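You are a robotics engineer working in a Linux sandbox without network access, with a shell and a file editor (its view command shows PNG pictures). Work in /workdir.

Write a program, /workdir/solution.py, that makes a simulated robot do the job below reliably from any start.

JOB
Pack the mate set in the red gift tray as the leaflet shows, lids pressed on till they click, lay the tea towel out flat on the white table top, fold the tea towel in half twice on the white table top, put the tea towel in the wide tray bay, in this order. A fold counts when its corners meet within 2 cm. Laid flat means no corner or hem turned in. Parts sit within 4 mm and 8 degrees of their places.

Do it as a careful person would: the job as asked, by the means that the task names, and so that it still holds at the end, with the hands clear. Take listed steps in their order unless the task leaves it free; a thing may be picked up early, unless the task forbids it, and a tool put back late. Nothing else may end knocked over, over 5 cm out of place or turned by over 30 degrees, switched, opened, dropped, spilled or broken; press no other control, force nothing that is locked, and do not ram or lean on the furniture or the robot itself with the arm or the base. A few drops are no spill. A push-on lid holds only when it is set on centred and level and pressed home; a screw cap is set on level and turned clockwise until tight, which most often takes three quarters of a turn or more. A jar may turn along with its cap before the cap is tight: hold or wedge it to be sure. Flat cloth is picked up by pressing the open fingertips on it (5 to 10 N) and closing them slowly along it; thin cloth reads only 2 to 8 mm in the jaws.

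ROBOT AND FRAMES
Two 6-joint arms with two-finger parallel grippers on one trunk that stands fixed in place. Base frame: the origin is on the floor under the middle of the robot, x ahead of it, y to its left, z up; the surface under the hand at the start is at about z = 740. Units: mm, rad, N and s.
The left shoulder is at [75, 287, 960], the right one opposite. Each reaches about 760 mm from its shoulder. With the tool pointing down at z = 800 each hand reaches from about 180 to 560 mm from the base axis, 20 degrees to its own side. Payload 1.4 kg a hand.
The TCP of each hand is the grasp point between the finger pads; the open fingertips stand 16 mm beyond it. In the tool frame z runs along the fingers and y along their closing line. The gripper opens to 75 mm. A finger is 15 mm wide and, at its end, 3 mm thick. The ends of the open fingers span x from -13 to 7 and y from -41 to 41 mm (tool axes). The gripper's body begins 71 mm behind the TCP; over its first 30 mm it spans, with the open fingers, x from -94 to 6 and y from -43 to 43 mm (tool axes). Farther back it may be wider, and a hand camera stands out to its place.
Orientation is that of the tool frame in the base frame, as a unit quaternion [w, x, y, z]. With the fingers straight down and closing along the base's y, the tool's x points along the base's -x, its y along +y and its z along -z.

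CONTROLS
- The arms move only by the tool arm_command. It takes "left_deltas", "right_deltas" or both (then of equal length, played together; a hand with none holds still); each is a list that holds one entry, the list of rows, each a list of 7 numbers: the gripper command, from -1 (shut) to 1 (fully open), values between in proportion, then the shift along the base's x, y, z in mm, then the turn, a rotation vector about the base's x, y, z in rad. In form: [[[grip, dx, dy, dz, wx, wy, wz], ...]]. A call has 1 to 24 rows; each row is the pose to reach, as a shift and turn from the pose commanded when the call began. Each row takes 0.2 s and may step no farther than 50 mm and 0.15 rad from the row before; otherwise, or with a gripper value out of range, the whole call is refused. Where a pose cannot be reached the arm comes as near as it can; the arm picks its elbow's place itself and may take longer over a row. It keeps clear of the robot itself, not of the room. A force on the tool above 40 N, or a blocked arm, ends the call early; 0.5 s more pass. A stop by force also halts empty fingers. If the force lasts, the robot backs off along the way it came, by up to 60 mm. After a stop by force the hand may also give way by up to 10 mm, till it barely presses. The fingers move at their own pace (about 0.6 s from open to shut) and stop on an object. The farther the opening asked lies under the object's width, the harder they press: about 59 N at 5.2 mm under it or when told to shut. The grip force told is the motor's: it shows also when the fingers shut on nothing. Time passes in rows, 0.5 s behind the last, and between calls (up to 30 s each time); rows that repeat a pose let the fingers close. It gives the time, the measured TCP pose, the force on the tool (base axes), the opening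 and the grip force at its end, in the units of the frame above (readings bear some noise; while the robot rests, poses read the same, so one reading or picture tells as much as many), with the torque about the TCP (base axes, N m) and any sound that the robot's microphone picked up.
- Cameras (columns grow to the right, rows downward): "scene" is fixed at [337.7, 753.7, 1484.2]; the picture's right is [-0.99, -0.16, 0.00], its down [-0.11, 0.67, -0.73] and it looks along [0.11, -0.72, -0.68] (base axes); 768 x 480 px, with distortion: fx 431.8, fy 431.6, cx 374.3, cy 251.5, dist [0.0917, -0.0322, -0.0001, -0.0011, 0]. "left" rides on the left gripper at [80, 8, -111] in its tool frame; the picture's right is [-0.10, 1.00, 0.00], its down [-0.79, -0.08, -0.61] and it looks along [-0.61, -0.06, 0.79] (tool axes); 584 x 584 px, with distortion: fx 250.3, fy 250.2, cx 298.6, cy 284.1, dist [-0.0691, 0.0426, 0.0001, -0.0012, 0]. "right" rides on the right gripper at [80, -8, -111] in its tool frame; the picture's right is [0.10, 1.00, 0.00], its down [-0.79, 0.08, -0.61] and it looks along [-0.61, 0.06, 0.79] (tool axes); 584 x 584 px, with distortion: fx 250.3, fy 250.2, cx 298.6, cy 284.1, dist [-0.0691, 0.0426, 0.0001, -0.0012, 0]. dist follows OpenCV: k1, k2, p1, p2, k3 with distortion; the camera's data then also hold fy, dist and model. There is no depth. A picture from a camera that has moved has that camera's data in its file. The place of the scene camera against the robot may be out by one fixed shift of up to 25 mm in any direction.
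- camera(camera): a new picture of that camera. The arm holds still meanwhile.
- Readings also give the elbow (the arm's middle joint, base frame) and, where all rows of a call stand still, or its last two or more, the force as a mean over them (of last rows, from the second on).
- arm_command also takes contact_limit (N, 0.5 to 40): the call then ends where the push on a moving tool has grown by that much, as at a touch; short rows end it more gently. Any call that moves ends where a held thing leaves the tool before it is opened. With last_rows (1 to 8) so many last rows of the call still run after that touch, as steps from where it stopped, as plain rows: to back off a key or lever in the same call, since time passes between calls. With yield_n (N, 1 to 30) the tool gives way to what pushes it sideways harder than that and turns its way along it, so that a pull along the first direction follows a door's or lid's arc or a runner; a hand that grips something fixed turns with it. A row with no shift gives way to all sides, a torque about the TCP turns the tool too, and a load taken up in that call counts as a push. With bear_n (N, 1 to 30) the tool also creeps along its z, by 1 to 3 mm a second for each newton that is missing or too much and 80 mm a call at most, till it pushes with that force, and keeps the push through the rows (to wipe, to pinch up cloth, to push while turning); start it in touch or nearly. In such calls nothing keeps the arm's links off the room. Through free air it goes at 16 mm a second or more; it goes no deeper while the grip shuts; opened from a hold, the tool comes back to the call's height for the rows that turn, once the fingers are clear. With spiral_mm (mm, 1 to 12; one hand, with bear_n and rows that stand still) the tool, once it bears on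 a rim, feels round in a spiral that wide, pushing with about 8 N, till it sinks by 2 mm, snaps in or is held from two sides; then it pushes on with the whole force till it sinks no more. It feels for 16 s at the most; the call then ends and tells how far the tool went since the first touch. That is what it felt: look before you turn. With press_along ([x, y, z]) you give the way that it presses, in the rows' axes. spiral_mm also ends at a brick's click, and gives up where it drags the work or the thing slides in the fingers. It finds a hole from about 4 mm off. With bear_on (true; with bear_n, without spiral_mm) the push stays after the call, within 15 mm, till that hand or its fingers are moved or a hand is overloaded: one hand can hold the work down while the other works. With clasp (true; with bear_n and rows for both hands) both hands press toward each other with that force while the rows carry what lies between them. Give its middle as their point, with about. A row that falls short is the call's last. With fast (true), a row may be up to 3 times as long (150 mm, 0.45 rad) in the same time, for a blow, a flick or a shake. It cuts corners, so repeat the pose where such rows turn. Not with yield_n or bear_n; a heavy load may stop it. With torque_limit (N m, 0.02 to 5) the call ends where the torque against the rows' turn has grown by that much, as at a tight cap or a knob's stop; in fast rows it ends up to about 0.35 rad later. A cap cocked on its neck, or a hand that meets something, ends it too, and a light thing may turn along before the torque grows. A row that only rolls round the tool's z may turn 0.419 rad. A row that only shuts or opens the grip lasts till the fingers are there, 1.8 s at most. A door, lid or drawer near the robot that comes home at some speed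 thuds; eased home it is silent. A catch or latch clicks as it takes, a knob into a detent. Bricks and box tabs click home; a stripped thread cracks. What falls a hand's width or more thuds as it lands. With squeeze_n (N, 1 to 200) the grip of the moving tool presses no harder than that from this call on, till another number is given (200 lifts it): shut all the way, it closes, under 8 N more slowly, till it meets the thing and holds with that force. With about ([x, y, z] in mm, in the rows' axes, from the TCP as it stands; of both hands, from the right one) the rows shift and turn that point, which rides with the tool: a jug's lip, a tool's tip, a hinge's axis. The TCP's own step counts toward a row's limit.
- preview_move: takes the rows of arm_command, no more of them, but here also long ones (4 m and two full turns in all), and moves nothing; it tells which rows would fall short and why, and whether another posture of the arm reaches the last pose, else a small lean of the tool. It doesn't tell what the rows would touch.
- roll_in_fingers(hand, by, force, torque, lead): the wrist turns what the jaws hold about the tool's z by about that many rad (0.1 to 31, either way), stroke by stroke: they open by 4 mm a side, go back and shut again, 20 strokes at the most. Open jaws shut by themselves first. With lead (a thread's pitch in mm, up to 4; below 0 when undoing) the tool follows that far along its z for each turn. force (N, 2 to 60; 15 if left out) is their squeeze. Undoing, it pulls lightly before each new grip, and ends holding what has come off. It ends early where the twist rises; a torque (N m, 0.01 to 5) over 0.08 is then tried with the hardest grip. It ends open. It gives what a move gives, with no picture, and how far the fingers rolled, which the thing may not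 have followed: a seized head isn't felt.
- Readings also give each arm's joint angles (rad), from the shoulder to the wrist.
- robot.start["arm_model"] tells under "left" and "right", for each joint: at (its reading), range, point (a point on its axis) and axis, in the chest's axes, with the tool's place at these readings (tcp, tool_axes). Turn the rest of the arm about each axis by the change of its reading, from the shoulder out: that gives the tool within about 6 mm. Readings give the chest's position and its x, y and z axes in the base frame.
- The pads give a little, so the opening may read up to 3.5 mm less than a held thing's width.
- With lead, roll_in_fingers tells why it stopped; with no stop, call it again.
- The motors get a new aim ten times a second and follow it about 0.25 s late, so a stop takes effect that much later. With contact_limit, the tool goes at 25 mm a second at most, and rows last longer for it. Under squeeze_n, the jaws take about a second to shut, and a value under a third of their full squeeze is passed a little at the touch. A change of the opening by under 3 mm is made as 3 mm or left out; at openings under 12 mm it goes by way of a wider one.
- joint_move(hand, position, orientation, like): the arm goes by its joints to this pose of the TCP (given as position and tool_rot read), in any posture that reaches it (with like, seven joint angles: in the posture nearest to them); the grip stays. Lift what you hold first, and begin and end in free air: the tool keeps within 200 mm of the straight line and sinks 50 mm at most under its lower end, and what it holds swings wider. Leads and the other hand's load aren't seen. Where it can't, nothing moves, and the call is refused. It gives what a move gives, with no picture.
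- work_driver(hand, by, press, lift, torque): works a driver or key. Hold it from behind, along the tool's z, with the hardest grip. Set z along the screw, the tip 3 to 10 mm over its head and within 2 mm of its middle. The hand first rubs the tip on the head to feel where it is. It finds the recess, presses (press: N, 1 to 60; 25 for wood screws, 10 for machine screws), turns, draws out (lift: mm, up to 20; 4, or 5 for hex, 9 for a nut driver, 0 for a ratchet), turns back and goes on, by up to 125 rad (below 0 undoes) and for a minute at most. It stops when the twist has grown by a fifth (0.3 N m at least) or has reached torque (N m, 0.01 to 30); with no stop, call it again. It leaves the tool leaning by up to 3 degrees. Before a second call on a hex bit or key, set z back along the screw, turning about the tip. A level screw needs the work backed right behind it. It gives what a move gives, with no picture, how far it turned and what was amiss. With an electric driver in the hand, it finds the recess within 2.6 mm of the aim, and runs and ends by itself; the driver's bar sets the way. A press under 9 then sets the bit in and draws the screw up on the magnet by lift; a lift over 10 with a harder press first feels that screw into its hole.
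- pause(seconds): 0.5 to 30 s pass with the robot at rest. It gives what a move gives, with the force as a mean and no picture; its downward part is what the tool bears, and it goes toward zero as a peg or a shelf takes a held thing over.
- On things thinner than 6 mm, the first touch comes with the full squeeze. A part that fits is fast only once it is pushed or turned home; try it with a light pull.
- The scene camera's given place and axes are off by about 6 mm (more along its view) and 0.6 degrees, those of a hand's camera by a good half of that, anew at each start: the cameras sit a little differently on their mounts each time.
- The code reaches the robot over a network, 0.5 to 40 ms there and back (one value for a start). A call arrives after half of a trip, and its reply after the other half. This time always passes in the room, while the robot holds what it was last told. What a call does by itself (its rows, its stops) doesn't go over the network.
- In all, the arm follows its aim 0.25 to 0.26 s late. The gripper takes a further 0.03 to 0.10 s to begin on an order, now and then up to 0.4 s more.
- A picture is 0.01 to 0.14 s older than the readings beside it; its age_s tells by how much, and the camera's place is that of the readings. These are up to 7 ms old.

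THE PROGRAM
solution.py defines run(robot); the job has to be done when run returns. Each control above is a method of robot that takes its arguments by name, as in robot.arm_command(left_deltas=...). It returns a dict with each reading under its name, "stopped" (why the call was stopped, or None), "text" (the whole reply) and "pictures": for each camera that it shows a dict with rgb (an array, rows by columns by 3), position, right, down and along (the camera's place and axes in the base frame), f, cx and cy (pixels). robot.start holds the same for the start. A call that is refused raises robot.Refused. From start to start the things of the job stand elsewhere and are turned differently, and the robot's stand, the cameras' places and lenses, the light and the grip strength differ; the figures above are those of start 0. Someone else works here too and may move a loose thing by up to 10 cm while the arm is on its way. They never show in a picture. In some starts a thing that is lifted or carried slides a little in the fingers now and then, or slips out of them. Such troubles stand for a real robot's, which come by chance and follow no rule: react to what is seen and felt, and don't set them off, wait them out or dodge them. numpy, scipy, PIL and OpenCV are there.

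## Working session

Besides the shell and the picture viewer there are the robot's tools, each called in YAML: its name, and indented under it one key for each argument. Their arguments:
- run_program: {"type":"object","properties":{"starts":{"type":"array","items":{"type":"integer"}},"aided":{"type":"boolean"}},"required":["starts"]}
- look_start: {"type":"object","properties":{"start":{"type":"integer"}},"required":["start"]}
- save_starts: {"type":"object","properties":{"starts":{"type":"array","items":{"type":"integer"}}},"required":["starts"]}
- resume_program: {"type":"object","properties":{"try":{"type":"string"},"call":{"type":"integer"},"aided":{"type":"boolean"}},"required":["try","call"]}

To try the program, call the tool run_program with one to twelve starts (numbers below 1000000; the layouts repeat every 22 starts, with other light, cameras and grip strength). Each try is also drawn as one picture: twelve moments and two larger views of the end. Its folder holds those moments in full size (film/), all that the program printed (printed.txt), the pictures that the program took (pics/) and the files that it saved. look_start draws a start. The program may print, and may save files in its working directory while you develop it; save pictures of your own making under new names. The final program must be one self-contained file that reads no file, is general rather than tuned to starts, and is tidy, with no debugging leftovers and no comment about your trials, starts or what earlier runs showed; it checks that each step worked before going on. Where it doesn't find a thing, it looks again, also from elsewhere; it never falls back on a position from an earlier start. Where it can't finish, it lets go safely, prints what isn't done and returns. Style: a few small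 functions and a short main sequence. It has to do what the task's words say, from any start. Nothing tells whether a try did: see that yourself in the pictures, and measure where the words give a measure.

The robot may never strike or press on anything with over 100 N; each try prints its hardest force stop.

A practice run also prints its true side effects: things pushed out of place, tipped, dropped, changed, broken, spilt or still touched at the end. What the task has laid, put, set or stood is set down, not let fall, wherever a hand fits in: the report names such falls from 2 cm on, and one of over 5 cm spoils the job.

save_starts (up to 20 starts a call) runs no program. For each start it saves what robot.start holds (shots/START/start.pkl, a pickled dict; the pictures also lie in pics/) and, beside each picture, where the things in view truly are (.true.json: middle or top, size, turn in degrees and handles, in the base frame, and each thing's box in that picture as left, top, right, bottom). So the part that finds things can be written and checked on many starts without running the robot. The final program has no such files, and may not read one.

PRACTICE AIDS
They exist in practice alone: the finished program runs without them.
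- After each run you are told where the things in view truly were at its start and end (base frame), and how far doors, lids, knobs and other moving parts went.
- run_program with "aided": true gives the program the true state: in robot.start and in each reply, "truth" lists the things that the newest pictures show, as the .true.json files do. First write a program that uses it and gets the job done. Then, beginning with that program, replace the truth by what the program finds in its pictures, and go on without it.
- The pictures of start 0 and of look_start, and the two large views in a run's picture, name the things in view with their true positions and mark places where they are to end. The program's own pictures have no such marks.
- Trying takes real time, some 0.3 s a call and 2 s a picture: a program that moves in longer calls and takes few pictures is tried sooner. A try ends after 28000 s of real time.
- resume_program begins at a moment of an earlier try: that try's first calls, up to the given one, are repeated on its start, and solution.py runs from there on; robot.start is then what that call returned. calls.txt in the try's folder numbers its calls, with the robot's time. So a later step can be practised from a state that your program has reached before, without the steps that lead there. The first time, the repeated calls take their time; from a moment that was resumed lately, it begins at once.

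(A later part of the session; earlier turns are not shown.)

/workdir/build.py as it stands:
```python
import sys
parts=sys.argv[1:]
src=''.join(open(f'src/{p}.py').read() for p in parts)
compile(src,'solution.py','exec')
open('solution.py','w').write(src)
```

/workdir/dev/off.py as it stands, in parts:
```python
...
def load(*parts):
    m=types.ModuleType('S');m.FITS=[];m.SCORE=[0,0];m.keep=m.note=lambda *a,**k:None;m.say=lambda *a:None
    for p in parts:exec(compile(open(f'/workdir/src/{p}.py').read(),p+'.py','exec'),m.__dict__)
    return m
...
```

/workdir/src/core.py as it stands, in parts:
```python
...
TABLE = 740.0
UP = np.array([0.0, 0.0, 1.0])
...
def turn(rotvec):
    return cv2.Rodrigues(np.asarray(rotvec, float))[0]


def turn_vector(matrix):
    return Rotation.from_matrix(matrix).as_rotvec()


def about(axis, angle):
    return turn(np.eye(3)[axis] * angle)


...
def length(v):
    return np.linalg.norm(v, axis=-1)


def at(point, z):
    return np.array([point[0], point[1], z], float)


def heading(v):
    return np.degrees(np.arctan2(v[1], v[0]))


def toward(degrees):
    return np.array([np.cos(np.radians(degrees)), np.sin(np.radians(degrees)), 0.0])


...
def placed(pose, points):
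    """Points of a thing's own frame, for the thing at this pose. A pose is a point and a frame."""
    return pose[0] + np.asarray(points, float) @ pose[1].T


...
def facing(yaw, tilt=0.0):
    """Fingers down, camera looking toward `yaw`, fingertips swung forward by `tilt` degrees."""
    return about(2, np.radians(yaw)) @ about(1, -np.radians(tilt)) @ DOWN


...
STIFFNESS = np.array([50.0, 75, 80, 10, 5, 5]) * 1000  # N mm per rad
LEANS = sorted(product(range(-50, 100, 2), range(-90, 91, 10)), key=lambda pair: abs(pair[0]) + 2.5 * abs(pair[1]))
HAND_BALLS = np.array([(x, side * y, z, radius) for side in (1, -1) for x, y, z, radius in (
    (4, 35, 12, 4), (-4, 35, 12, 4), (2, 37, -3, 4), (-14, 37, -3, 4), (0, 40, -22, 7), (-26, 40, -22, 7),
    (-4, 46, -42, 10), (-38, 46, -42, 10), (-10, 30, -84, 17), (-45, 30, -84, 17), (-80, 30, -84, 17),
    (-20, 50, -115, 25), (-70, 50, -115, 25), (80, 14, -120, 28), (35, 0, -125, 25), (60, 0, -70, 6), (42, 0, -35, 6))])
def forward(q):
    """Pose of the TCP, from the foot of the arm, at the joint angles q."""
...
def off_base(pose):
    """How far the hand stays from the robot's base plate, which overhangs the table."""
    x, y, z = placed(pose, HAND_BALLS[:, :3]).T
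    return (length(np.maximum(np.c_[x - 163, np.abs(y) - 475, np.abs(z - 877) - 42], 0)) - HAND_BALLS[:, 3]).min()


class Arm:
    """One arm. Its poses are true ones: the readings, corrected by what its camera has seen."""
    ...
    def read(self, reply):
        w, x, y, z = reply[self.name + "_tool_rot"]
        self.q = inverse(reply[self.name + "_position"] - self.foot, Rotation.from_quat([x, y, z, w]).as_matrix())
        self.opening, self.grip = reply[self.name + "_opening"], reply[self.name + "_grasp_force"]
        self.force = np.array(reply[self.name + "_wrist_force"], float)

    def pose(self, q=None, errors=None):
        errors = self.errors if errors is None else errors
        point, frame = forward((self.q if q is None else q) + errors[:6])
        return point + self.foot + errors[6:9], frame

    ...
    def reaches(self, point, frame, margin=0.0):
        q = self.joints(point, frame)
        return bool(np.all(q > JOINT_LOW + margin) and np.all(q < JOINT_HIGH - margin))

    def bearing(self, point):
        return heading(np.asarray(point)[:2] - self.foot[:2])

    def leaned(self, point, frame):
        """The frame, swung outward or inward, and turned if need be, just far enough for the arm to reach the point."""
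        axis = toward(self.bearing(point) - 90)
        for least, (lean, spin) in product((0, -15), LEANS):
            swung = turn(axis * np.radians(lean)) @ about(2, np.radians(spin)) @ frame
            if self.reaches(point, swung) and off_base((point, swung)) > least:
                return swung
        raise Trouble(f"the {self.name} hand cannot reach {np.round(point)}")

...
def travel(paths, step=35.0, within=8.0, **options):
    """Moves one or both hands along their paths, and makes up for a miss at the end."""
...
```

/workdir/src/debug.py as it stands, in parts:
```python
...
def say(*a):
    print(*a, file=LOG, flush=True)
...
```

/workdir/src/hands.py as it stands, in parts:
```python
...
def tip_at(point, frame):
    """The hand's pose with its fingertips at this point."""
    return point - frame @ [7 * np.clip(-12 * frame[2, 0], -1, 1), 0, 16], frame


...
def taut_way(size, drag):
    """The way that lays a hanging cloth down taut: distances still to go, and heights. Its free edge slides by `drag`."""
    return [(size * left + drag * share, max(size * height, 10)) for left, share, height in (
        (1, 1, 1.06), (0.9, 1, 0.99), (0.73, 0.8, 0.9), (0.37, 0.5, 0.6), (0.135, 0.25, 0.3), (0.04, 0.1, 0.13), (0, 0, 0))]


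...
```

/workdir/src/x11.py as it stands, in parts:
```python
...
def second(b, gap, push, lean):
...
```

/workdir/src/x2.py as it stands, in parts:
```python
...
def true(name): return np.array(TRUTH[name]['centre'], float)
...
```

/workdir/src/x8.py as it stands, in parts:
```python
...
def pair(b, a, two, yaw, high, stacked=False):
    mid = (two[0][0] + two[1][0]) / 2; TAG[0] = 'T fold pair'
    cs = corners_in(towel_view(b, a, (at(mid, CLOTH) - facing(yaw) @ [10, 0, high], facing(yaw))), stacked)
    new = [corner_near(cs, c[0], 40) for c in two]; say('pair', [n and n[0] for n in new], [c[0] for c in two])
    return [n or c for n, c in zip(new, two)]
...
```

View /workdir/v/a.png

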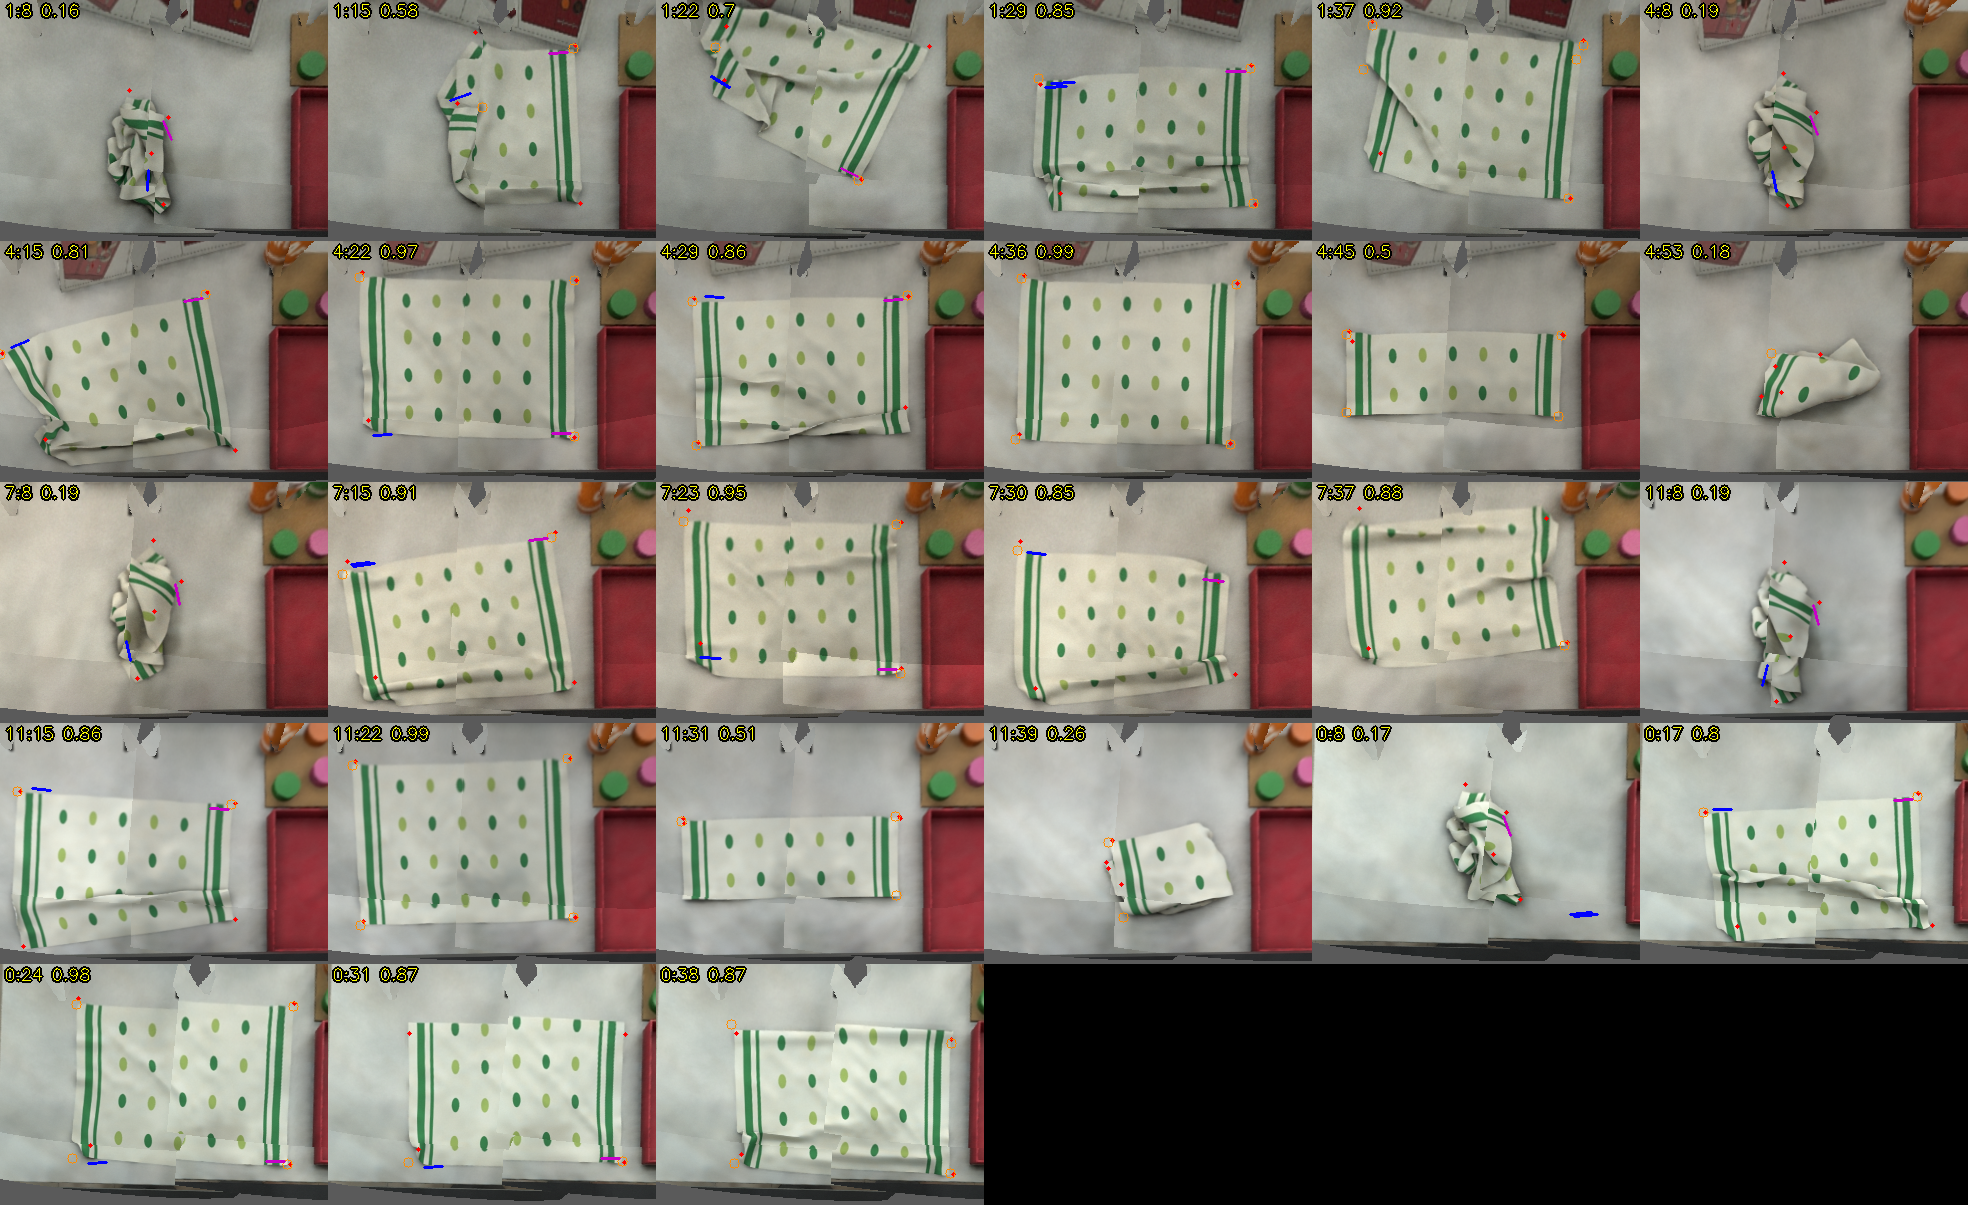

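```bash
cd /workdir; awk '/^PIC 12 /,/^PIC 16 /' runs/020_start11/log.txt | cut -c1-190 | sed 's/  */ /g' | tail -52
```

```text
 t75.9 r124 l n8 [279.6 241.9 900.5] e [ 0.9 -0.2 -1. ] [ 0.1 0.2 -0.2] F [-0.8 -0.5 -2. ] op 1.8 
 t80.5 r134 r n20 [404.5 19.2 976.7] e [ 1.6 3.5 -2.1] [-0.3 -0.2 -0.1] F [1.4 1.6 0.9] op 2.2 
 t80.5 r134 l n20 [400. 291.5 976. ] e [-0.1 -0.2 1. ] [0.1 0.5 0.4] F [-4.2 -0.1 -1.5] op 1.8 
stretch 270 266
 t81.4 r137 r n2 [404.5 19.2 976.7] e [-0.6 0.5 -2.6] [-0.5 0.1 0. ] F [5.4 5.2 1.9] op 2.2 
 t81.4 r137 l n2 [400. 311.5 976. ] e [ 1. -0.2 -3.3] [0.1 0.3 0. ] F [ 4.7 -1.1 1.1] op 1.8 
stretch 290 289
 t82.3 r140 r n2 [404.5 19.2 976.7] e [-0.2 -0.2 -2.9] [-0.3 0.4 -0.2] F [ 0.3 0.7 -1. ] op 2.2 
 t82.3 r140 l n2 [400. 331.5 976. ] e [-1.5 -1.1 -0.1] [-0.4 0.3 -0. ] F [2.8 0. 0.1] op 1.8 
stretch 310 309
 t83.2 r142 r n2 [404.5 19.2 976.7] e [ 0.4 0.5 -0.5] [0.2 0.1 0.3] F [-1.7 -0.3 -2.2] op 2.2 
 t83.2 r142 l n2 [400. 351.5 976. ] e [ 1. 1.7 -0.2] [ 0.4 -0.4 -0.3] F [-2.9 -0.1 -1.2] op 1.8 
stretch 330 331
 t84.2 r144 r n2 [404.5 19.2 976.7] e [-0.6 0.9 2.3] [ 0.1 -0.1 -0.1] F [-0.4 -1.2 -1.8] op 2.2 
 t84.2 r144 l n2 [400. 371.5 976. ] e [ 0. -1.2 2.6] [-0.4 -0.4 0.1] F [-3.1 -0.2 -1. ] op 1.8 
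stretch 350 348
 t85.1 r147 r n2 [404.5 19.2 976.7] e [ 0.6 -1.3 1.5] [-0.1 -0.3 -0.1] F [2.4 2.8 1. ] op 2.2 
 t85.1 r147 l n2 [401.3 390.4 976. ] e [-0.4 0.1 -2.5] [0.2 0.2 0.3] F [5.1 0.2 1. ] op 1.8 
stretch 370 371
 t86.0 r149 r n2 [404.5 19.2 976.7] e [-0.6 1.1 -0.4] [0.2 0.1 0.2] F [2.6 1.8 1.9] op 2.2 
 t86.0 r149 l n2 [401.2 410.4 976. ] e [-0.9 -1. 3.1] [-0.1 -0.1 -0.3] F [-2.4 -0.7 -2.2] op 1.8 
stretch 390 388
 t87.0 r152 r n2 [404.5 19.2 976.7] e [1.5 0.8 1.7] [ 0.4 -0.2 -0.1] F [-0.3 1.9 0.4] op 2.3 
 t87.0 r152 l n2 [401.1 430.4 976. ] e [-1. 1.2 0.5] [-0.2 0.2 0. ] F [-3. -1.9 -2.7] op 1.8 
stretch 410 410
 t87.9 r154 r n2 [404.5 19.2 976.7] e [-0.2 6.5 -1.1] [ 1. -0.4 0.4] F [3.2 5.1 1. ] op 2.3 
 t87.9 r154 l n2 [401. 450.5 976. ] e [ 1.4 -6.4 -1.3] [-1.2 0. -0. ] F [-2.3 -2.8 -0.9] op 1.8 
stretch 430 417
 t91.6 r163 r n15 [ 588.8 12.4 1107.5] e [ -4.7 -3.5 -12.7] [-1.1 3. 0.1] F [-7.1 -1.1 -4. ] op 2.2 
 t91.6 r163 l n15 [ 589.4 425.6 1109.3] e [ 0.5 -1.8 -5.9] [ 0. 0.7 -0.3] F [-5.1 -1.7 -2.9] op 1.8 
 t92.5 r165 r n2 [ 588.8 12.4 1107.5] e [ 1.4 -1. 3.3] [ 0.2 -0.3 -0.4] F [ 0.9 1.8 -0.4] op 2.2 
 t92.5 r165 l n2 [ 589.4 425.6 1109.3] e [1.8 0.1 0.7] [-0. -0.3 -0.2] F [-1.3 -0.9 -0.7] op 1.8 
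 t96.8 r175 r n19 [284.7 21.5 856.5] e [ 1.7 3. 10.8] [ 1.5 -2. 0.1] F [ 3.3 3.9 -0.3] op 2.2 
 t96.8 r175 l n19 [284.7 432.4 856.5] e [-0. 6.8 3.3] [ 1.4 -0.5 -0.1] F [ 2.7 -0.5 -1. ] op 1.8 
 t98.8 r180 r n7 [230.9 21.5 767.4] e [ 5. -1.6 2.1] [ 0.1 -0.8 0.3] F [0.5 0.8 1. ] op 2.2 
 t98.8 r180 l n7 [231. 433. 767.4] e [-2. 1.2 2. ] [0.6 0.1 0. ] F [ 0.7 -0.2 2.9] op 1.8 
PIC 14 scene lay [[507, 444, 741], [497, -21, 742], [229, 13, 774], [212, 452, 757]] 0.78 782.0
 t100.1 r184 r n4 [235.9 19.9 759.4] e [-0.2 -0.7 6.9] [-0.2 -0.1 -0.1] F [ 1.2 -0.3 7.2] op 2.2 
 t100.1 r184 l n4 [229. 434.2 759.4] e [-0.6 -0.5 2.6] [-0.2 0.2 -0.1] F [-0.5 -1.4 8.8] op 1.8 
 t101.9 r188 r n6 [235.7 -8.8 766.3] e [ 0.5 0.5 -4.5] [-0.4 -0.8 0.3] F [2.3 5.8 1.2] op 55.7 
 t101.9 r188 l n6 [228.4 461.7 762.1] e [-3.4 -7.6 1.2] [-1.6 1.1 0.5] F [-2.4 -5.5 7.2] op 55.6 
 t103.2 r193 r n4 [236.2 -8.3 761.8] e [-2.7 -2.7 1.8] [-0.6 0.6 -0. ] F [ 0.6 -0.1 0. ] op 55.6 
 t103.2 r193 l n4 [225. 454.1 763.2] e [-0.6 -0.2 1.2] [-0.2 0.4 -0.1] F [-0.3 0.4 0.1] op 55.9 
 t104.5 r195 r n4 [233.5 -11. 763.5] e [0. 0. 0.] [0. 0. 0.] F [ 0. 1.4 -0.2] op 55.6 
 t104.5 r195 l n4 [224.4 453.9 764.5] e [ 0.1 -0. -0. ] [-0. -0. -0.] F [-0.7 -1.4 0.8] op 55.9 
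 t106.9 r199 r n9 [278.5 -11. 893.5] e [-3.4 -7.8 -2.5] [-2. 0.6 0.1] F [-2.9 -2.1 -0.8] op 55.6 
 t106.9 r199 l n9 [279.6 453.9 894.5] e [-0.2 0.6 -3.6] [-0.1 0.1 0. ] F [-0.6 0.8 -2.3] op 56.0 
 t109.8 r201 r n12 [ 330. -500. 990.] e [ 1.1 1.5 -0.1] [-0.1 -0.3 0.1] F [-3.1 2.2 -1.2] op 55.6 
 t112.1 r203 l n9 [ 280. 376.5 1020. ] e [1.1 0.6 0.3] [ 0.2 -0. -0.3] F [ 0.1 0.4 -1.1] op 75.0 
PIC 15 left T overview [[514, 470, 741], [487, -2, 742], [231, -3, 744], [171, 463, 741]] 0.86 761.0
 t113.8 r205 l n4 [ 390. 376.5 1020. ] e [-2.2 0.5 0.8] [0.2 0.4 0.3] F [-2.2 0.2 -1.7] op 75.0 
PIC 16 left T overview [[514, 470, 741], [487, -2, 742], [231, -3, 744], [171, 463, 741]] 0.86 761.0
```

```bash
cd /workdir/dev; python3 top.py 7 018_start0 018_start1 018_start2 018_start3 018_start7 018_start8; python3 -c "
import cv2;im=cv2.imread('../v/a.png');print(im.shape);cv2.imwrite('../v/a.png',cv2.resize(im,None,fx=.8,fy=.8,interpolation=cv2.INTER_AREA))"
```

```text
(1205, 2296, 3)
```

View /workdir/v/a.png

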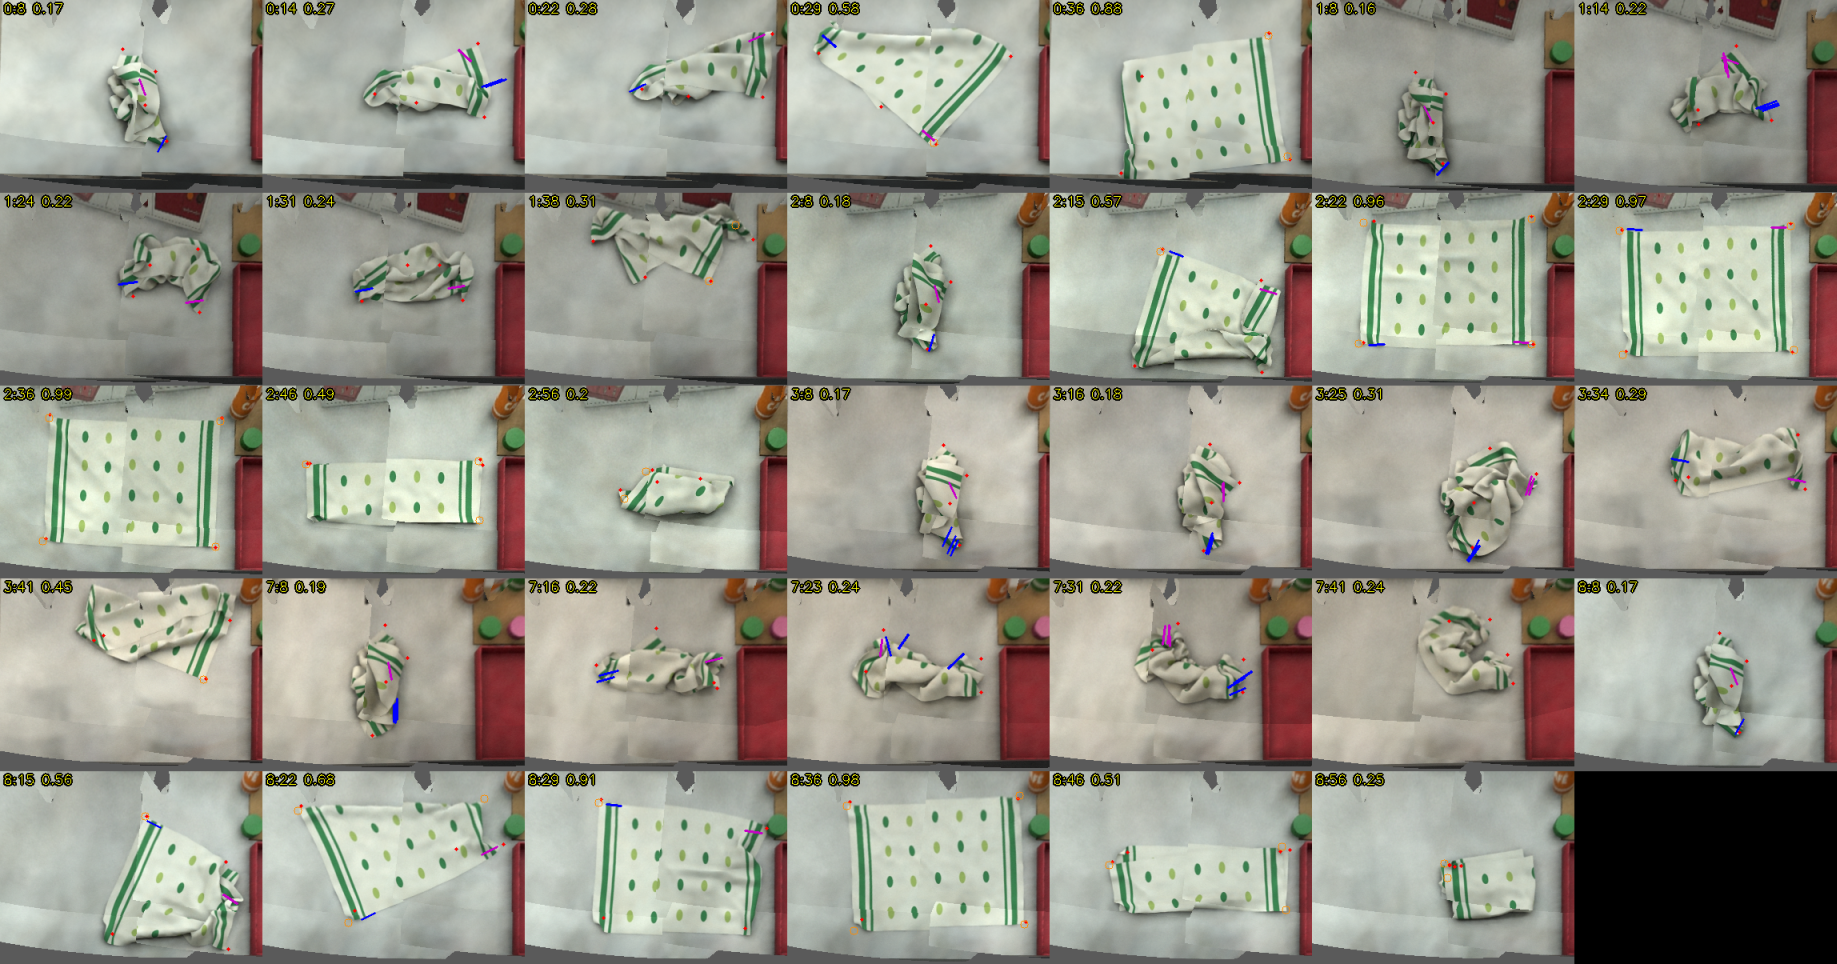

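```bash
cd /workdir; python3 - <<'E'
import re
s=open('src/core.py').read()
s=s.replace('''LEANS = sorted(product(range(-50, 100, 2), range(-90, 91, 10)), key=lambda pair: abs(pair[0]) + 2.5 * abs(pair[1]))''',
'''LEANS = sorted(product(range(-48, 100, 3), range(-30, 31, 10), range(-90, 91, 15)), key=lambda angles: np.abs(angles) @ [1, 1.4, 2.5])''')
s=s.replace('''        """The frame, swung outward or inward, and turned if need be, just far enough for the arm to reach the point."""
        axis = toward(self.bearing(point) - 90)
        for least, (lean, spin) in product((0, -15), LEANS):
            swung = turn(axis * np.radians(lean)) @ about(2, np.radians(spin)) @ frame
''','''        """The frame, swung outward, sideways or round just far enough for the arm to reach the point."""
        axes = np.radians([toward(self.bearing(point) - 90), toward(self.bearing(point))])
        for least, (*lean, spin) in product((0, -15), LEANS):
            swung = turn(lean @ axes) @ about(2, np.radians(spin)) @ frame
''')
open('src/core.py','w').write(s)
E
cat > src/fold.py <<'E'


# ---------------------------------------------------------------- folding the towel

def along_hem(first, second):
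    """The pose of a corner, turned so that its long edge points at the other corner."""
    swing = heading(second[0] - first[0]) - heading(first[1][:, 0])
    return first[0], about(2, np.radians(swing)) @ first[1]


def crease_poses(arms, span, tilt, middle, yaw):
    """Poses of the hands at both ends of a crease. They lean apart, and about the crease as far as reach demands."""
    poses = {}
    for arm in arms:
        point, frame = middle + arm.side * span / 2 * toward(yaw), facing(yaw, -arm.side * tilt)
        options = [tip_at(point, turn(toward(yaw) * np.radians(lean)) @ frame) for lean in sorted(range(-75, 76, 3), key=abs)]
        fits = (pose for pose in options if arm.reaches(*pose, 0.03) and off_base(pose) > 0)
        poses[arm] = next(fits, None) or tip_at(point, arm.leaned(options[0][0], frame))
    return poses


def carry(arms, span, tilt, way, step):
    """Takes a crease along a way of (middle, yaw)."""
    poses = [crease_poses(arms, span, tilt, *stop) for stop in way]
    return travel({arm: [pose[arm] for pose in poses] for arm in arms}, step, 12)


def fold_way(start, start_yaw, end, yaw, size, drag):
    """The way up into the hang, and the way down onto the table with the crease leading."""
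    down = [(at(end, TABLE + height) + distance * toward(yaw - 90), yaw) for distance, height in taut_way(size, drag)]
    top, middle = TABLE + size + 25, at([400, end[1]], 0)
    up = [(at(start + (middle - start) * share, TABLE + size * rise), start_yaw + (yaw - start_yaw) * share)
          for share, rise in ((0, 0.25), (0.15, 0.6), (0.5, 1.0))]
    return up + [(at(middle, top), yaw), (at(down[0][0], top), yaw), down[0]], down[1:]
E
cat > src/x12.py <<'E'

def apart(a, b):
    return (cdist(placed(a, HAND_BALLS[:, :3]), placed(b, HAND_BALLS[:, :3])) - HAND_BALLS[:, 3] - HAND_BALLS[:, 3:]).min()
def main(robot):
    L, R = Arm(robot, 'left'), Arm(robot, 'right')
    def rows(arm, poses):
        o = forward(arm.q + arm.lag); return [[[1.0, *map(float, pose[0] - arm.foot - o[0]), *map(float, turn_vector(pose[1] @ o[1].T))] for pose in poses]]
    p = crease_poses([L, R], 330, 15, np.array([400, 120, 900.]), 60)
    travel({a: [p[a]] for a in p})
    def check(name, span, tilt, way):
        P = [crease_poses([L, R], span, tilt, *w) for w in way]
        r = robot.preview_move(right_deltas=rows(R, [p[R] for p in P]), left_deltas=rows(L, [p[L] for p in P]))
        say(name, 'apart', [round(apart(p[L], p[R])) for p in P], 'base', round(min(off_base(p[a]) for p in P for a in p)), r['text'][:260].replace('\n', ' '))
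        say('    lean', *[[round(np.degrees(length(turn_vector(p[a][1] @ facing(w[1], -a.side * tilt).T)))) for p, w in zip(P, way)] for a in (R, L)])
    for yc in (82, 182):
        up, down = fold_way(np.array([395, yc + 36, 742.]), 90, np.array([307, yc - 36, 742.]), 115, 172, 45)
        check(f'f1 {yc}', 430, 0, up + down)
        for tilt, ye, yaw in ((22, 110, 85), (22, 160, 90), (26, 130, 80)):
            up, down = fold_way(np.array([385, yc, 742.]), 25, np.array([310, ye, 742.]), yaw, 230, 25)
            check(f'f2 {yc} {tilt} {ye} {yaw}', 124, tilt, [(np.array([385, yc, 800.]), 25), (np.array([385, yc, 742.]), 25)] + up + down)
E
python3 build.py core vision tray towel hands fold debug exp x12
```

```text
(no output)
```

run_program:
  starts: [0]
  aided: true

```text
start 0: the program ran to its end; ended at 4 s after 9 calls; force stops 0; side effects: none; picture: runs/022_start0/film.png
truly, at the start (base frame, mm): green yerba tin middle [650.0, -295.0, 789.0], turned -90.0 degrees; pink sugar tin middle [650.0, -375.0, 789.0], turned -90.0 degrees; orange coffee tin middle [650.0, -215.0, 789.0], turned -90.0 degrees; wooden mate cup middle [675.0, -500.0, 785.0], turned 43.0 degrees; steel drinking straw middle [567.0, -509.0, 770.0], turned -90.0 degrees; green tin lid middle [568.0, -215.0, 754.0], turned -90.0 degrees; pink tin lid middle [568.0, -295.0, 754.0], turned -90.0 degrees; orange tin lid middle [568.0, -375.0, 754.0], turned -90.0 degrees; tea towel middle [382.0, 142.0, 766.0], its own corners [[357.0, 121.0, 741.0], [512.0, 183.0, 741.0], [450.0, 93.0, 749.0], [258.0, 61.0, 741.0]], 17% lying open; white table top top [570.0, -90.0, 740.0], turned -90.0 degrees; wide tray bay top [360.0, -301.0, 745.0], turned -90.0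 degrees; red gift tray middle [360.0, -390.0, 757.0], turned -90.0 degrees; mate set board middle [610.0, -390.0, 758.0], turned -90.0 degrees
truly, at the end (base frame, mm): green yerba tin middle [650.0, -295.0, 789.0], turned -90.0 degrees; pink sugar tin middle [650.0, -375.0, 789.0], turned -90.0 degrees; orange coffee tin middle [650.0, -215.0, 789.0], turned -90.0 degrees; wooden mate cup middle [675.0, -500.0, 785.0], turned 43.0 degrees; steel drinking straw middle [567.0, -509.0, 770.0], turned -90.0 degrees; green tin lid middle [568.0, -215.0, 754.0], turned -90.0 degrees; pink tin lid middle [568.0, -295.0, 754.0], turned -90.0 degrees; orange tin lid middle [568.0, -375.0, 754.0], turned -90.0 degrees; tea towel middle [382.0, 142.0, 766.0], its own corners [[357.0, 121.0, 741.0], [512.0, 183.0, 741.0], [450.0, 93.0, 749.0], [258.0, 61.0, 741.0]], 17% lying open; white table top top [570.0, -90.0, 740.0], turned -90.0 degrees; wide tray bay top [360.0, -301.0, 745.0], turned -90.0 degrees; yellow t-shirt middle [833.0, 379.0, 772.0], its own corners (two of the hem, then the upper outer ends) [[754.0, 375.0, 741.0], [826.0, 383.0, 741.0], [882.0, 281.0, 741.0], [778.0, 456.0, 741.0]], the middle of its top edge [917.0, 357.0, 745.0], 21% lying open; red gift tray middle [360.0, -390.0, 757.0], turned -90.0 degrees; mate set leaflet middle [830.0, 24.0, 873.0], turned -96.0 degrees
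```

```bash
cd /workdir; cat runs/022_start0/log.txt | sed 's/, /,/g'
```

```text
  t3.6 r3 l n15 [479.6 261.5 917.2] e [-1.1  0.1 -0.9] [ 0.3  0.1 -0.3] F [-4.9 -2.1 -0.7] op 75.1  
  t3.6 r3 r n15 [318.8 -20.6 917.3] e [ 0.9 -0.7 -0.6] [-0.  -0.3  0. ] F [-1.5 -2.1 -0.6] op 75.1  
f1 82 apart [228,228,228,251,227,227,227,227,228,227,227,227] base 5 left hand would fall short: row 11,12 (row 11: the arm would meet the robot's body; short by 15.0 mm and 0.052 rad; no clear posture reaches the last pose from here; it does with the tool turned by [-0.105,0.244,0.0] rad about the base axes)
    lean [0,0,0,3,27,24,21,12,0,0,0,0] [0,0,0,12,0,0,0,0,0,15,21,24]
f2 82 22 110 85 apart [15,18,15,14,15,15,15,14,14,15,18,18,18,18] base 24 every row is in reach
    lean [0,0,0,0,0,6,33,33,27,15,0,0,0,0] [6,0,6,9,12,0,18,15,9,3,0,0,0,0]
f2 82 22 160 90 apart [15,18,15,14,15,14,21,21,21,18,18,18,18,18] base 24 every row is in reach
    lean [0,0,0,0,0,18,45,45,39,27,0,0,0,0] [6,0,6,9,12,0,15,15,9,0,0,0,0,0]
f2 82 26 130 80 apart [32,32,32,32,32,35,32,32,32,33,35,35,35,35] base 18 every row is in reach
    lean [0,0,0,0,0,3,30,30,21,9,0,0,0,0] [9,6,9,15,15,3,21,21,12,6,0,0,0,0]
f1 182 apart [228,228,227,227,229,228,227,227,227,227,227,227] base 2 left hand would fall short: row 11,12 (row 11: the arm would meet the robot's body; short by 21.0 mm and 0.105 rad; no clear posture reaches the last pose from here; it does with the tool turned by [-0.105,0.244,0.0] rad about the base axes)
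    lean [0,0,6,9,39,36,33,24,3,0,0,0] [0,0,0,0,0,0,0,0,0,9,18,24]
f2 182 22 110 85 apart [16,18,16,15,15,15,15,14,14,15,18,18,18,18] base 24 every row is in reach
    lean [0,0,0,0,0,6,33,33,27,15,0,0,0,0] [3,0,3,12,15,0,18,15,9,3,0,0,0,0]
f2 182 22 160 90 apart [16,18,16,15,24,14,21,21,21,18,18,18,18,18] base 24 every row is in reach
    lean [0,0,0,0,48,18,45,45,39,27,0,0,0,0] [3,0,3,12,15,0,15,15,9,0,0,0,0,0]
f2 182 26 130 80 apart [33,33,32,32,32,35,32,32,32,33,35,35,35,35] base 18 every row is in reach
    lean [0,0,0,0,0,3,30,30,21,9,0,0,0,0] [12,3,9,18,18,3,21,21,12,6,0,0,0,0]
```

```bash
cd /workdir; python3 - <<'E'
import json,glob,numpy as np
for s in range(22):
    T={}
    for f in glob.glob(f'shots/{s}/pics/*.true.json'):
        d=json.load(open(f)); d=d if isinstance(d,list) else d.get('things',d)
        for t in d:T[t['name']]=t
    l=T.get('mate set leaflet');tr=T.get('red gift tray');tw=T.get('tea towel')
    if s==0:print(l,tw)
    if l:
        c=np.array(l['centre'][:2]);a=np.radians(l['yaw']);u=np.array([np.cos(a),np.sin(a)]);v=np.array([-u[1],u[0]]);sz=l['size']
        P=sorted([(c+i*u*sz[0]/2+j*v*sz[1]/2).round().tolist() for i in(1,-1) for j in(1,-1)])[:2]
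    print(s,tr and tr['centre'][:2],tw and tw['centre'][:2],l and P,[ (n,t['centre'][:2]) for n,t in T.items() if not any(w in n for w in('tin','mate','straw','tray','towel','table'))])
E
```

```text
None {'name': 'tea towel', 'centre': [382.0, 142.0, 766.0], 'corners': [[271.0, 172.0, 760.0], [258.0, 53.0, 750.0], [499.0, 138.0, 757.0], [512.0, 183.0, 741.0]], 'top_z': 822.0, 'own_corners': [[357.0, 121.0, 741.0], [512.0, 183.0, 741.0], [450.0, 93.0, 749.0], [258.0, 61.0, 741.0]], 'lies_open': 0.17, 'box': [263, 168, 368, 306]}
0 [360.0, -390.0] [382.0, 142.0] None []
1 [310.0, -340.0] [335.0, 210.0] None []
2 [310.0, -340.0] [377.0, 155.0] [[611.0, 362.0], [670.0, -54.0]] []
3 [310.0, -390.0] [360.0, 95.0] None []
4 [310.0, -290.0] [365.0, 202.0] [[553.0, 380.0], [654.0, -27.0]] []
5 [310.0, -340.0] [332.0, 164.0] None []
6 [310.0, -340.0] [408.0, 182.0] None []
7 [310.0, -290.0] [388.0, 191.0] None []
8 [310.0, -390.0] [377.0, 111.0] None []
9 [310.0, -340.0] [350.0, 132.0] None []
10 [310.0, -390.0] [400.0, 82.0] [[549.0, -88.0], [650.0, 319.0]] []
11 [310.0, -290.0] [351.0, 199.0] None []
12 [310.0, -390.0] [409.0, 132.0] None []
13 [310.0, -390.0] [346.0, 151.0] None []
14 [310.0, -390.0] [384.0, 158.0] [[614.0, 296.0], [650.0, -123.0]] []
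15 [310.0, -390.0] [364.0, 148.0] None []
16 [310.0, -390.0] [387.0, 150.0] None []
17 [310.0, -390.0] [343.0, 123.0] None []
18 [310.0, -390.0] [344.0, 97.0] None []
19 [310.0, -390.0] [408.0, 121.0] None []
20 [310.0, -390.0] [397.0, 107.0] None []
21 [310.0, -390.0] [337.0, 114.0] None []
```

```bash
cd /workdir; python3 - <<'E'
s=open('src/fold.py').read()
s=s[:s.index('def fold_way')]+'''def fold_way(start, start_yaw, end, yaw, size, drag):
    """The way up into the hang, and the way down onto the table with the crease leading. A size below 0 leads away."""
    back, size = toward(yaw - 90) * np.sign(size), abs(size)
    down = [(at(end, TABLE + height) + distance * back, yaw) for distance, height in taut_way(size, drag)]
    top, middle = TABLE + size + 25, at([400, end[1]], 0)
    up = [(at(start + (middle - start) * share, TABLE + size * rise), start_yaw + (yaw - start_yaw) * share)
          for share, rise in ((0, 0.25), (0.15, 0.6), (0.5, 1.0))]
    return up + [(at(middle, top), yaw), (at(down[0][0], top), yaw), down[0]], down[1:]
'''
open('src/fold.py','w').write(s)
s=open('src/x12.py').read()
s=s[:s.index('    for yc in')]+'''    for yc, th in product((150, 182), (18, 24)):
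        C = np.array([375, yc, 742.])
        up, down = fold_way(np.array([380, yc + 36, 742.]), 90, C + 86 * toward(th), 90 + th, -172, 30)
        check(f'f1 {yc} {th}', 430, 0, up + down)
        for tilt, ye, yaw in ((24, 110, 85),):
            up, down = fold_way(C, th, np.array([310, ye, 742.]), yaw, 230, 25)
            check(f'f2 {yc} {tilt} {ye} {yaw}', 124, tilt, [(C + 60 * UP, th), (C, th)] + up + down)
    for yaw, lean, x in product((90, 105), (25, 32, 40), (260, 280, 300)):
        pose = tip_at(np.array([x + 22, 100, 754.]), turn(toward(yaw) * np.radians(-lean)) @ facing(yaw))
        say(yaw, lean, x, R.reaches(*pose), round(off_base(pose)), robot.preview_move(right_deltas=rows(R, [pose]))['text'][:100])
'''
open('src/x12.py','w').write(s)
E
python3 build.py core vision tray towel hands fold debug exp x12
```

```text
(no output)
```

run_program:
  starts: [0]
  aided: true

```text
start 0: the program ran to its end; ended at 4 s after 27 calls; force stops 0; side effects: none; picture: runs/023_start0/film.png
truly, at the start (base frame, mm): green yerba tin middle [650.0, -295.0, 789.0], turned -90.0 degrees; pink sugar tin middle [650.0, -375.0, 789.0], turned -90.0 degrees; orange coffee tin middle [650.0, -215.0, 789.0], turned -90.0 degrees; wooden mate cup middle [675.0, -500.0, 785.0], turned 43.0 degrees; steel drinking straw middle [567.0, -509.0, 770.0], turned -90.0 degrees; green tin lid middle [568.0, -215.0, 754.0], turned -90.0 degrees; pink tin lid middle [568.0, -295.0, 754.0], turned -90.0 degrees; orange tin lid middle [568.0, -375.0, 754.0], turned -90.0 degrees; tea towel middle [382.0, 142.0, 766.0], its own corners [[357.0, 121.0, 741.0], [512.0, 183.0, 741.0], [450.0, 93.0, 749.0], [258.0, 61.0, 741.0]], 17% lying open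; white table top top [570.0, -90.0, 740.0], turned -90.0 degrees; wide tray bay top [360.0, -301.0, 745.0], turned -90.0 degrees; red gift tray middle [360.0, -390.0, 757.0], turned -90.0 degrees; mate set board middle [610.0, -390.0, 758.0], turned -90.0 degrees
truly, at the end (base frame, mm): green yerba tin middle [650.0, -295.0, 789.0], turned -90.0 degrees; pink sugar tin middle [650.0, -375.0, 789.0], turned -90.0 degrees; orange coffee tin middle [650.0, -215.0, 789.0], turned -90.0 degrees; wooden mate cup middle [675.0, -500.0, 785.0], turned 43.0 degrees; steel drinking straw middle [567.0, -509.0, 770.0], turned -90.0 degrees; green tin lid middle [568.0, -215.0, 754.0], turned -90.0 degrees; pink tin lid middle [568.0, -295.0, 754.0], turned -90.0 degrees; orange tin lid middle [568.0, -375.0, 754.0], turned -90.0 degrees; tea towel middle [382.0, 142.0, 766.0], its own corners [[357.0, 121.0, 741.0], [512.0, 183.0, 741.0], [450.0, 93.0, 749.0], [258.0, 61.0, 741.0]], 17% lying open; white table top top [570.0, -90.0, 740.0], turned -90.0 degrees; wide tray bay top [360.0, -301.0, 745.0], turned -90.0 degrees; yellow t-shirt middle [833.0, 379.0, 772.0], its own corners (two of the hem, then the upper outer ends) [[754.0, 375.0, 741.0], [826.0, 383.0, 741.0], [882.0, 281.0, 741.0], [778.0, 456.0, 741.0]], the middle of its top edge [917.0, 357.0, 745.0], 21% lying open; red gift tray middle [360.0, -390.0, 757.0], turned -90.0 degrees; mate set leaflet middle [830.0, 24.0, 873.0], turned -96.0 degrees
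```

```bash
cd /workdir; cat runs/023_start0/log.txt | sed 's/, /,/g' | cut -c1-230
```

```text
  t3.6 r3 l n15 [479.6 261.5 917.2] e [-1.1  0.1 -0.9] [ 0.3  0.1 -0.3] F [-4.9 -2.1 -0.7] op 75.1  
  t3.6 r3 r n15 [318.8 -20.6 917.3] e [ 0.9 -0.7 -0.6] [-0.  -0.3  0. ] F [-1.5 -2.1 -0.6] op 75.1  
f1 150 18 apart [228,228,227,227,228,228,228,228,228,227,227,227] base 3 every row is in reach
    lean [0,0,3,9,0,0,0,0,0,3,6,6] [0,0,0,0,0,0,0,0,0,0,0,0]
f2 150 24 110 85 apart [23,26,23,24,24,24,24,24,24,24,26,26,26,26] base 5 every row is in reach
    lean [0,0,0,0,0,3,33,30,24,12,0,0,0,0] [9,0,9,15,15,0,18,15,9,0,0,0,0,0]
f1 150 24 apart [228,228,227,227,227,228,227,228,228,227,227,227] base 1 left hand would fall short: row 5,6 (row 5: the arm would meet the robot's body; short by 6.0 mm and 0.0 rad; another posture of the arm reaches the last pos
    lean [0,0,6,15,0,0,0,0,0,6,9,12] [0,0,0,0,3,0,15,0,0,0,0,0]
f2 150 24 110 85 apart [24,26,24,24,24,24,24,24,24,24,26,26,26,26] base 10 every row is in reach
    lean [0,0,0,0,0,3,33,30,24,12,0,0,0,0] [3,0,3,12,15,0,18,15,9,0,0,0,0,0]
f1 182 18 apart [228,228,227,227,228,228,228,228,228,227,227,227] base 3 every row is in reach
    lean [0,0,6,15,0,0,0,0,0,6,9,12] [0,0,0,0,0,0,0,0,0,0,0,0]
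f2 182 24 110 85 apart [23,26,23,23,23,24,24,24,24,24,26,26,26,26] base 5 every row is in reach
    lean [0,0,0,0,0,3,33,30,24,12,0,0,0,0] [9,0,9,18,18,0,18,15,9,0,0,0,0,0]
f1 182 24 apart [228,228,227,227,228,228,227,228,227,227,227,227] base 1 every row is in reach
    lean [0,0,9,18,0,0,0,0,3,12,15,15] [0,0,0,0,0,0,15,0,0,0,0,0]
f2 182 24 110 85 apart [24,26,24,24,24,24,24,24,24,24,26,26,26,26] base 10 every row is in reach
    lean [0,0,0,0,0,3,33,30,24,12,0,0,0,0] [3,0,3,12,15,0,18,15,9,0,0,0,0,0]
90 25 260 True -7 every row is in reach
90 25 280 True 13 every row is in reach
90 25 300 True 33 every row is in reach
90 32 260 True -18 every row is in reach
90 32 280 True 2 every row is in reach
90 32 300 True 22 every row is in reach
90 40 260 True -12 right hand would fall short: row 1 (row 1: the arm would meet the robot's body; short by 4.0 mm and 
90 40 280 True -4 every row is in reach
90 40 300 True 14 every row is in reach
105 25 260 True -21 every row is in reach
105 25 280 True -1 every row is in reach
105 25 300 True 19 every row is in reach
105 32 260 True -25 every row is in reach
105 32 280 True -12 every row is in reach
105 32 300 True 8 every row is in reach
105 40 260 True -12 right hand would fall short: row 1 (row 1: the arm would meet the robot's body; short by 9.0 mm and 
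105 40 280 True -12 every row is in reach
105 40 300 True 1 every row is in reach
```

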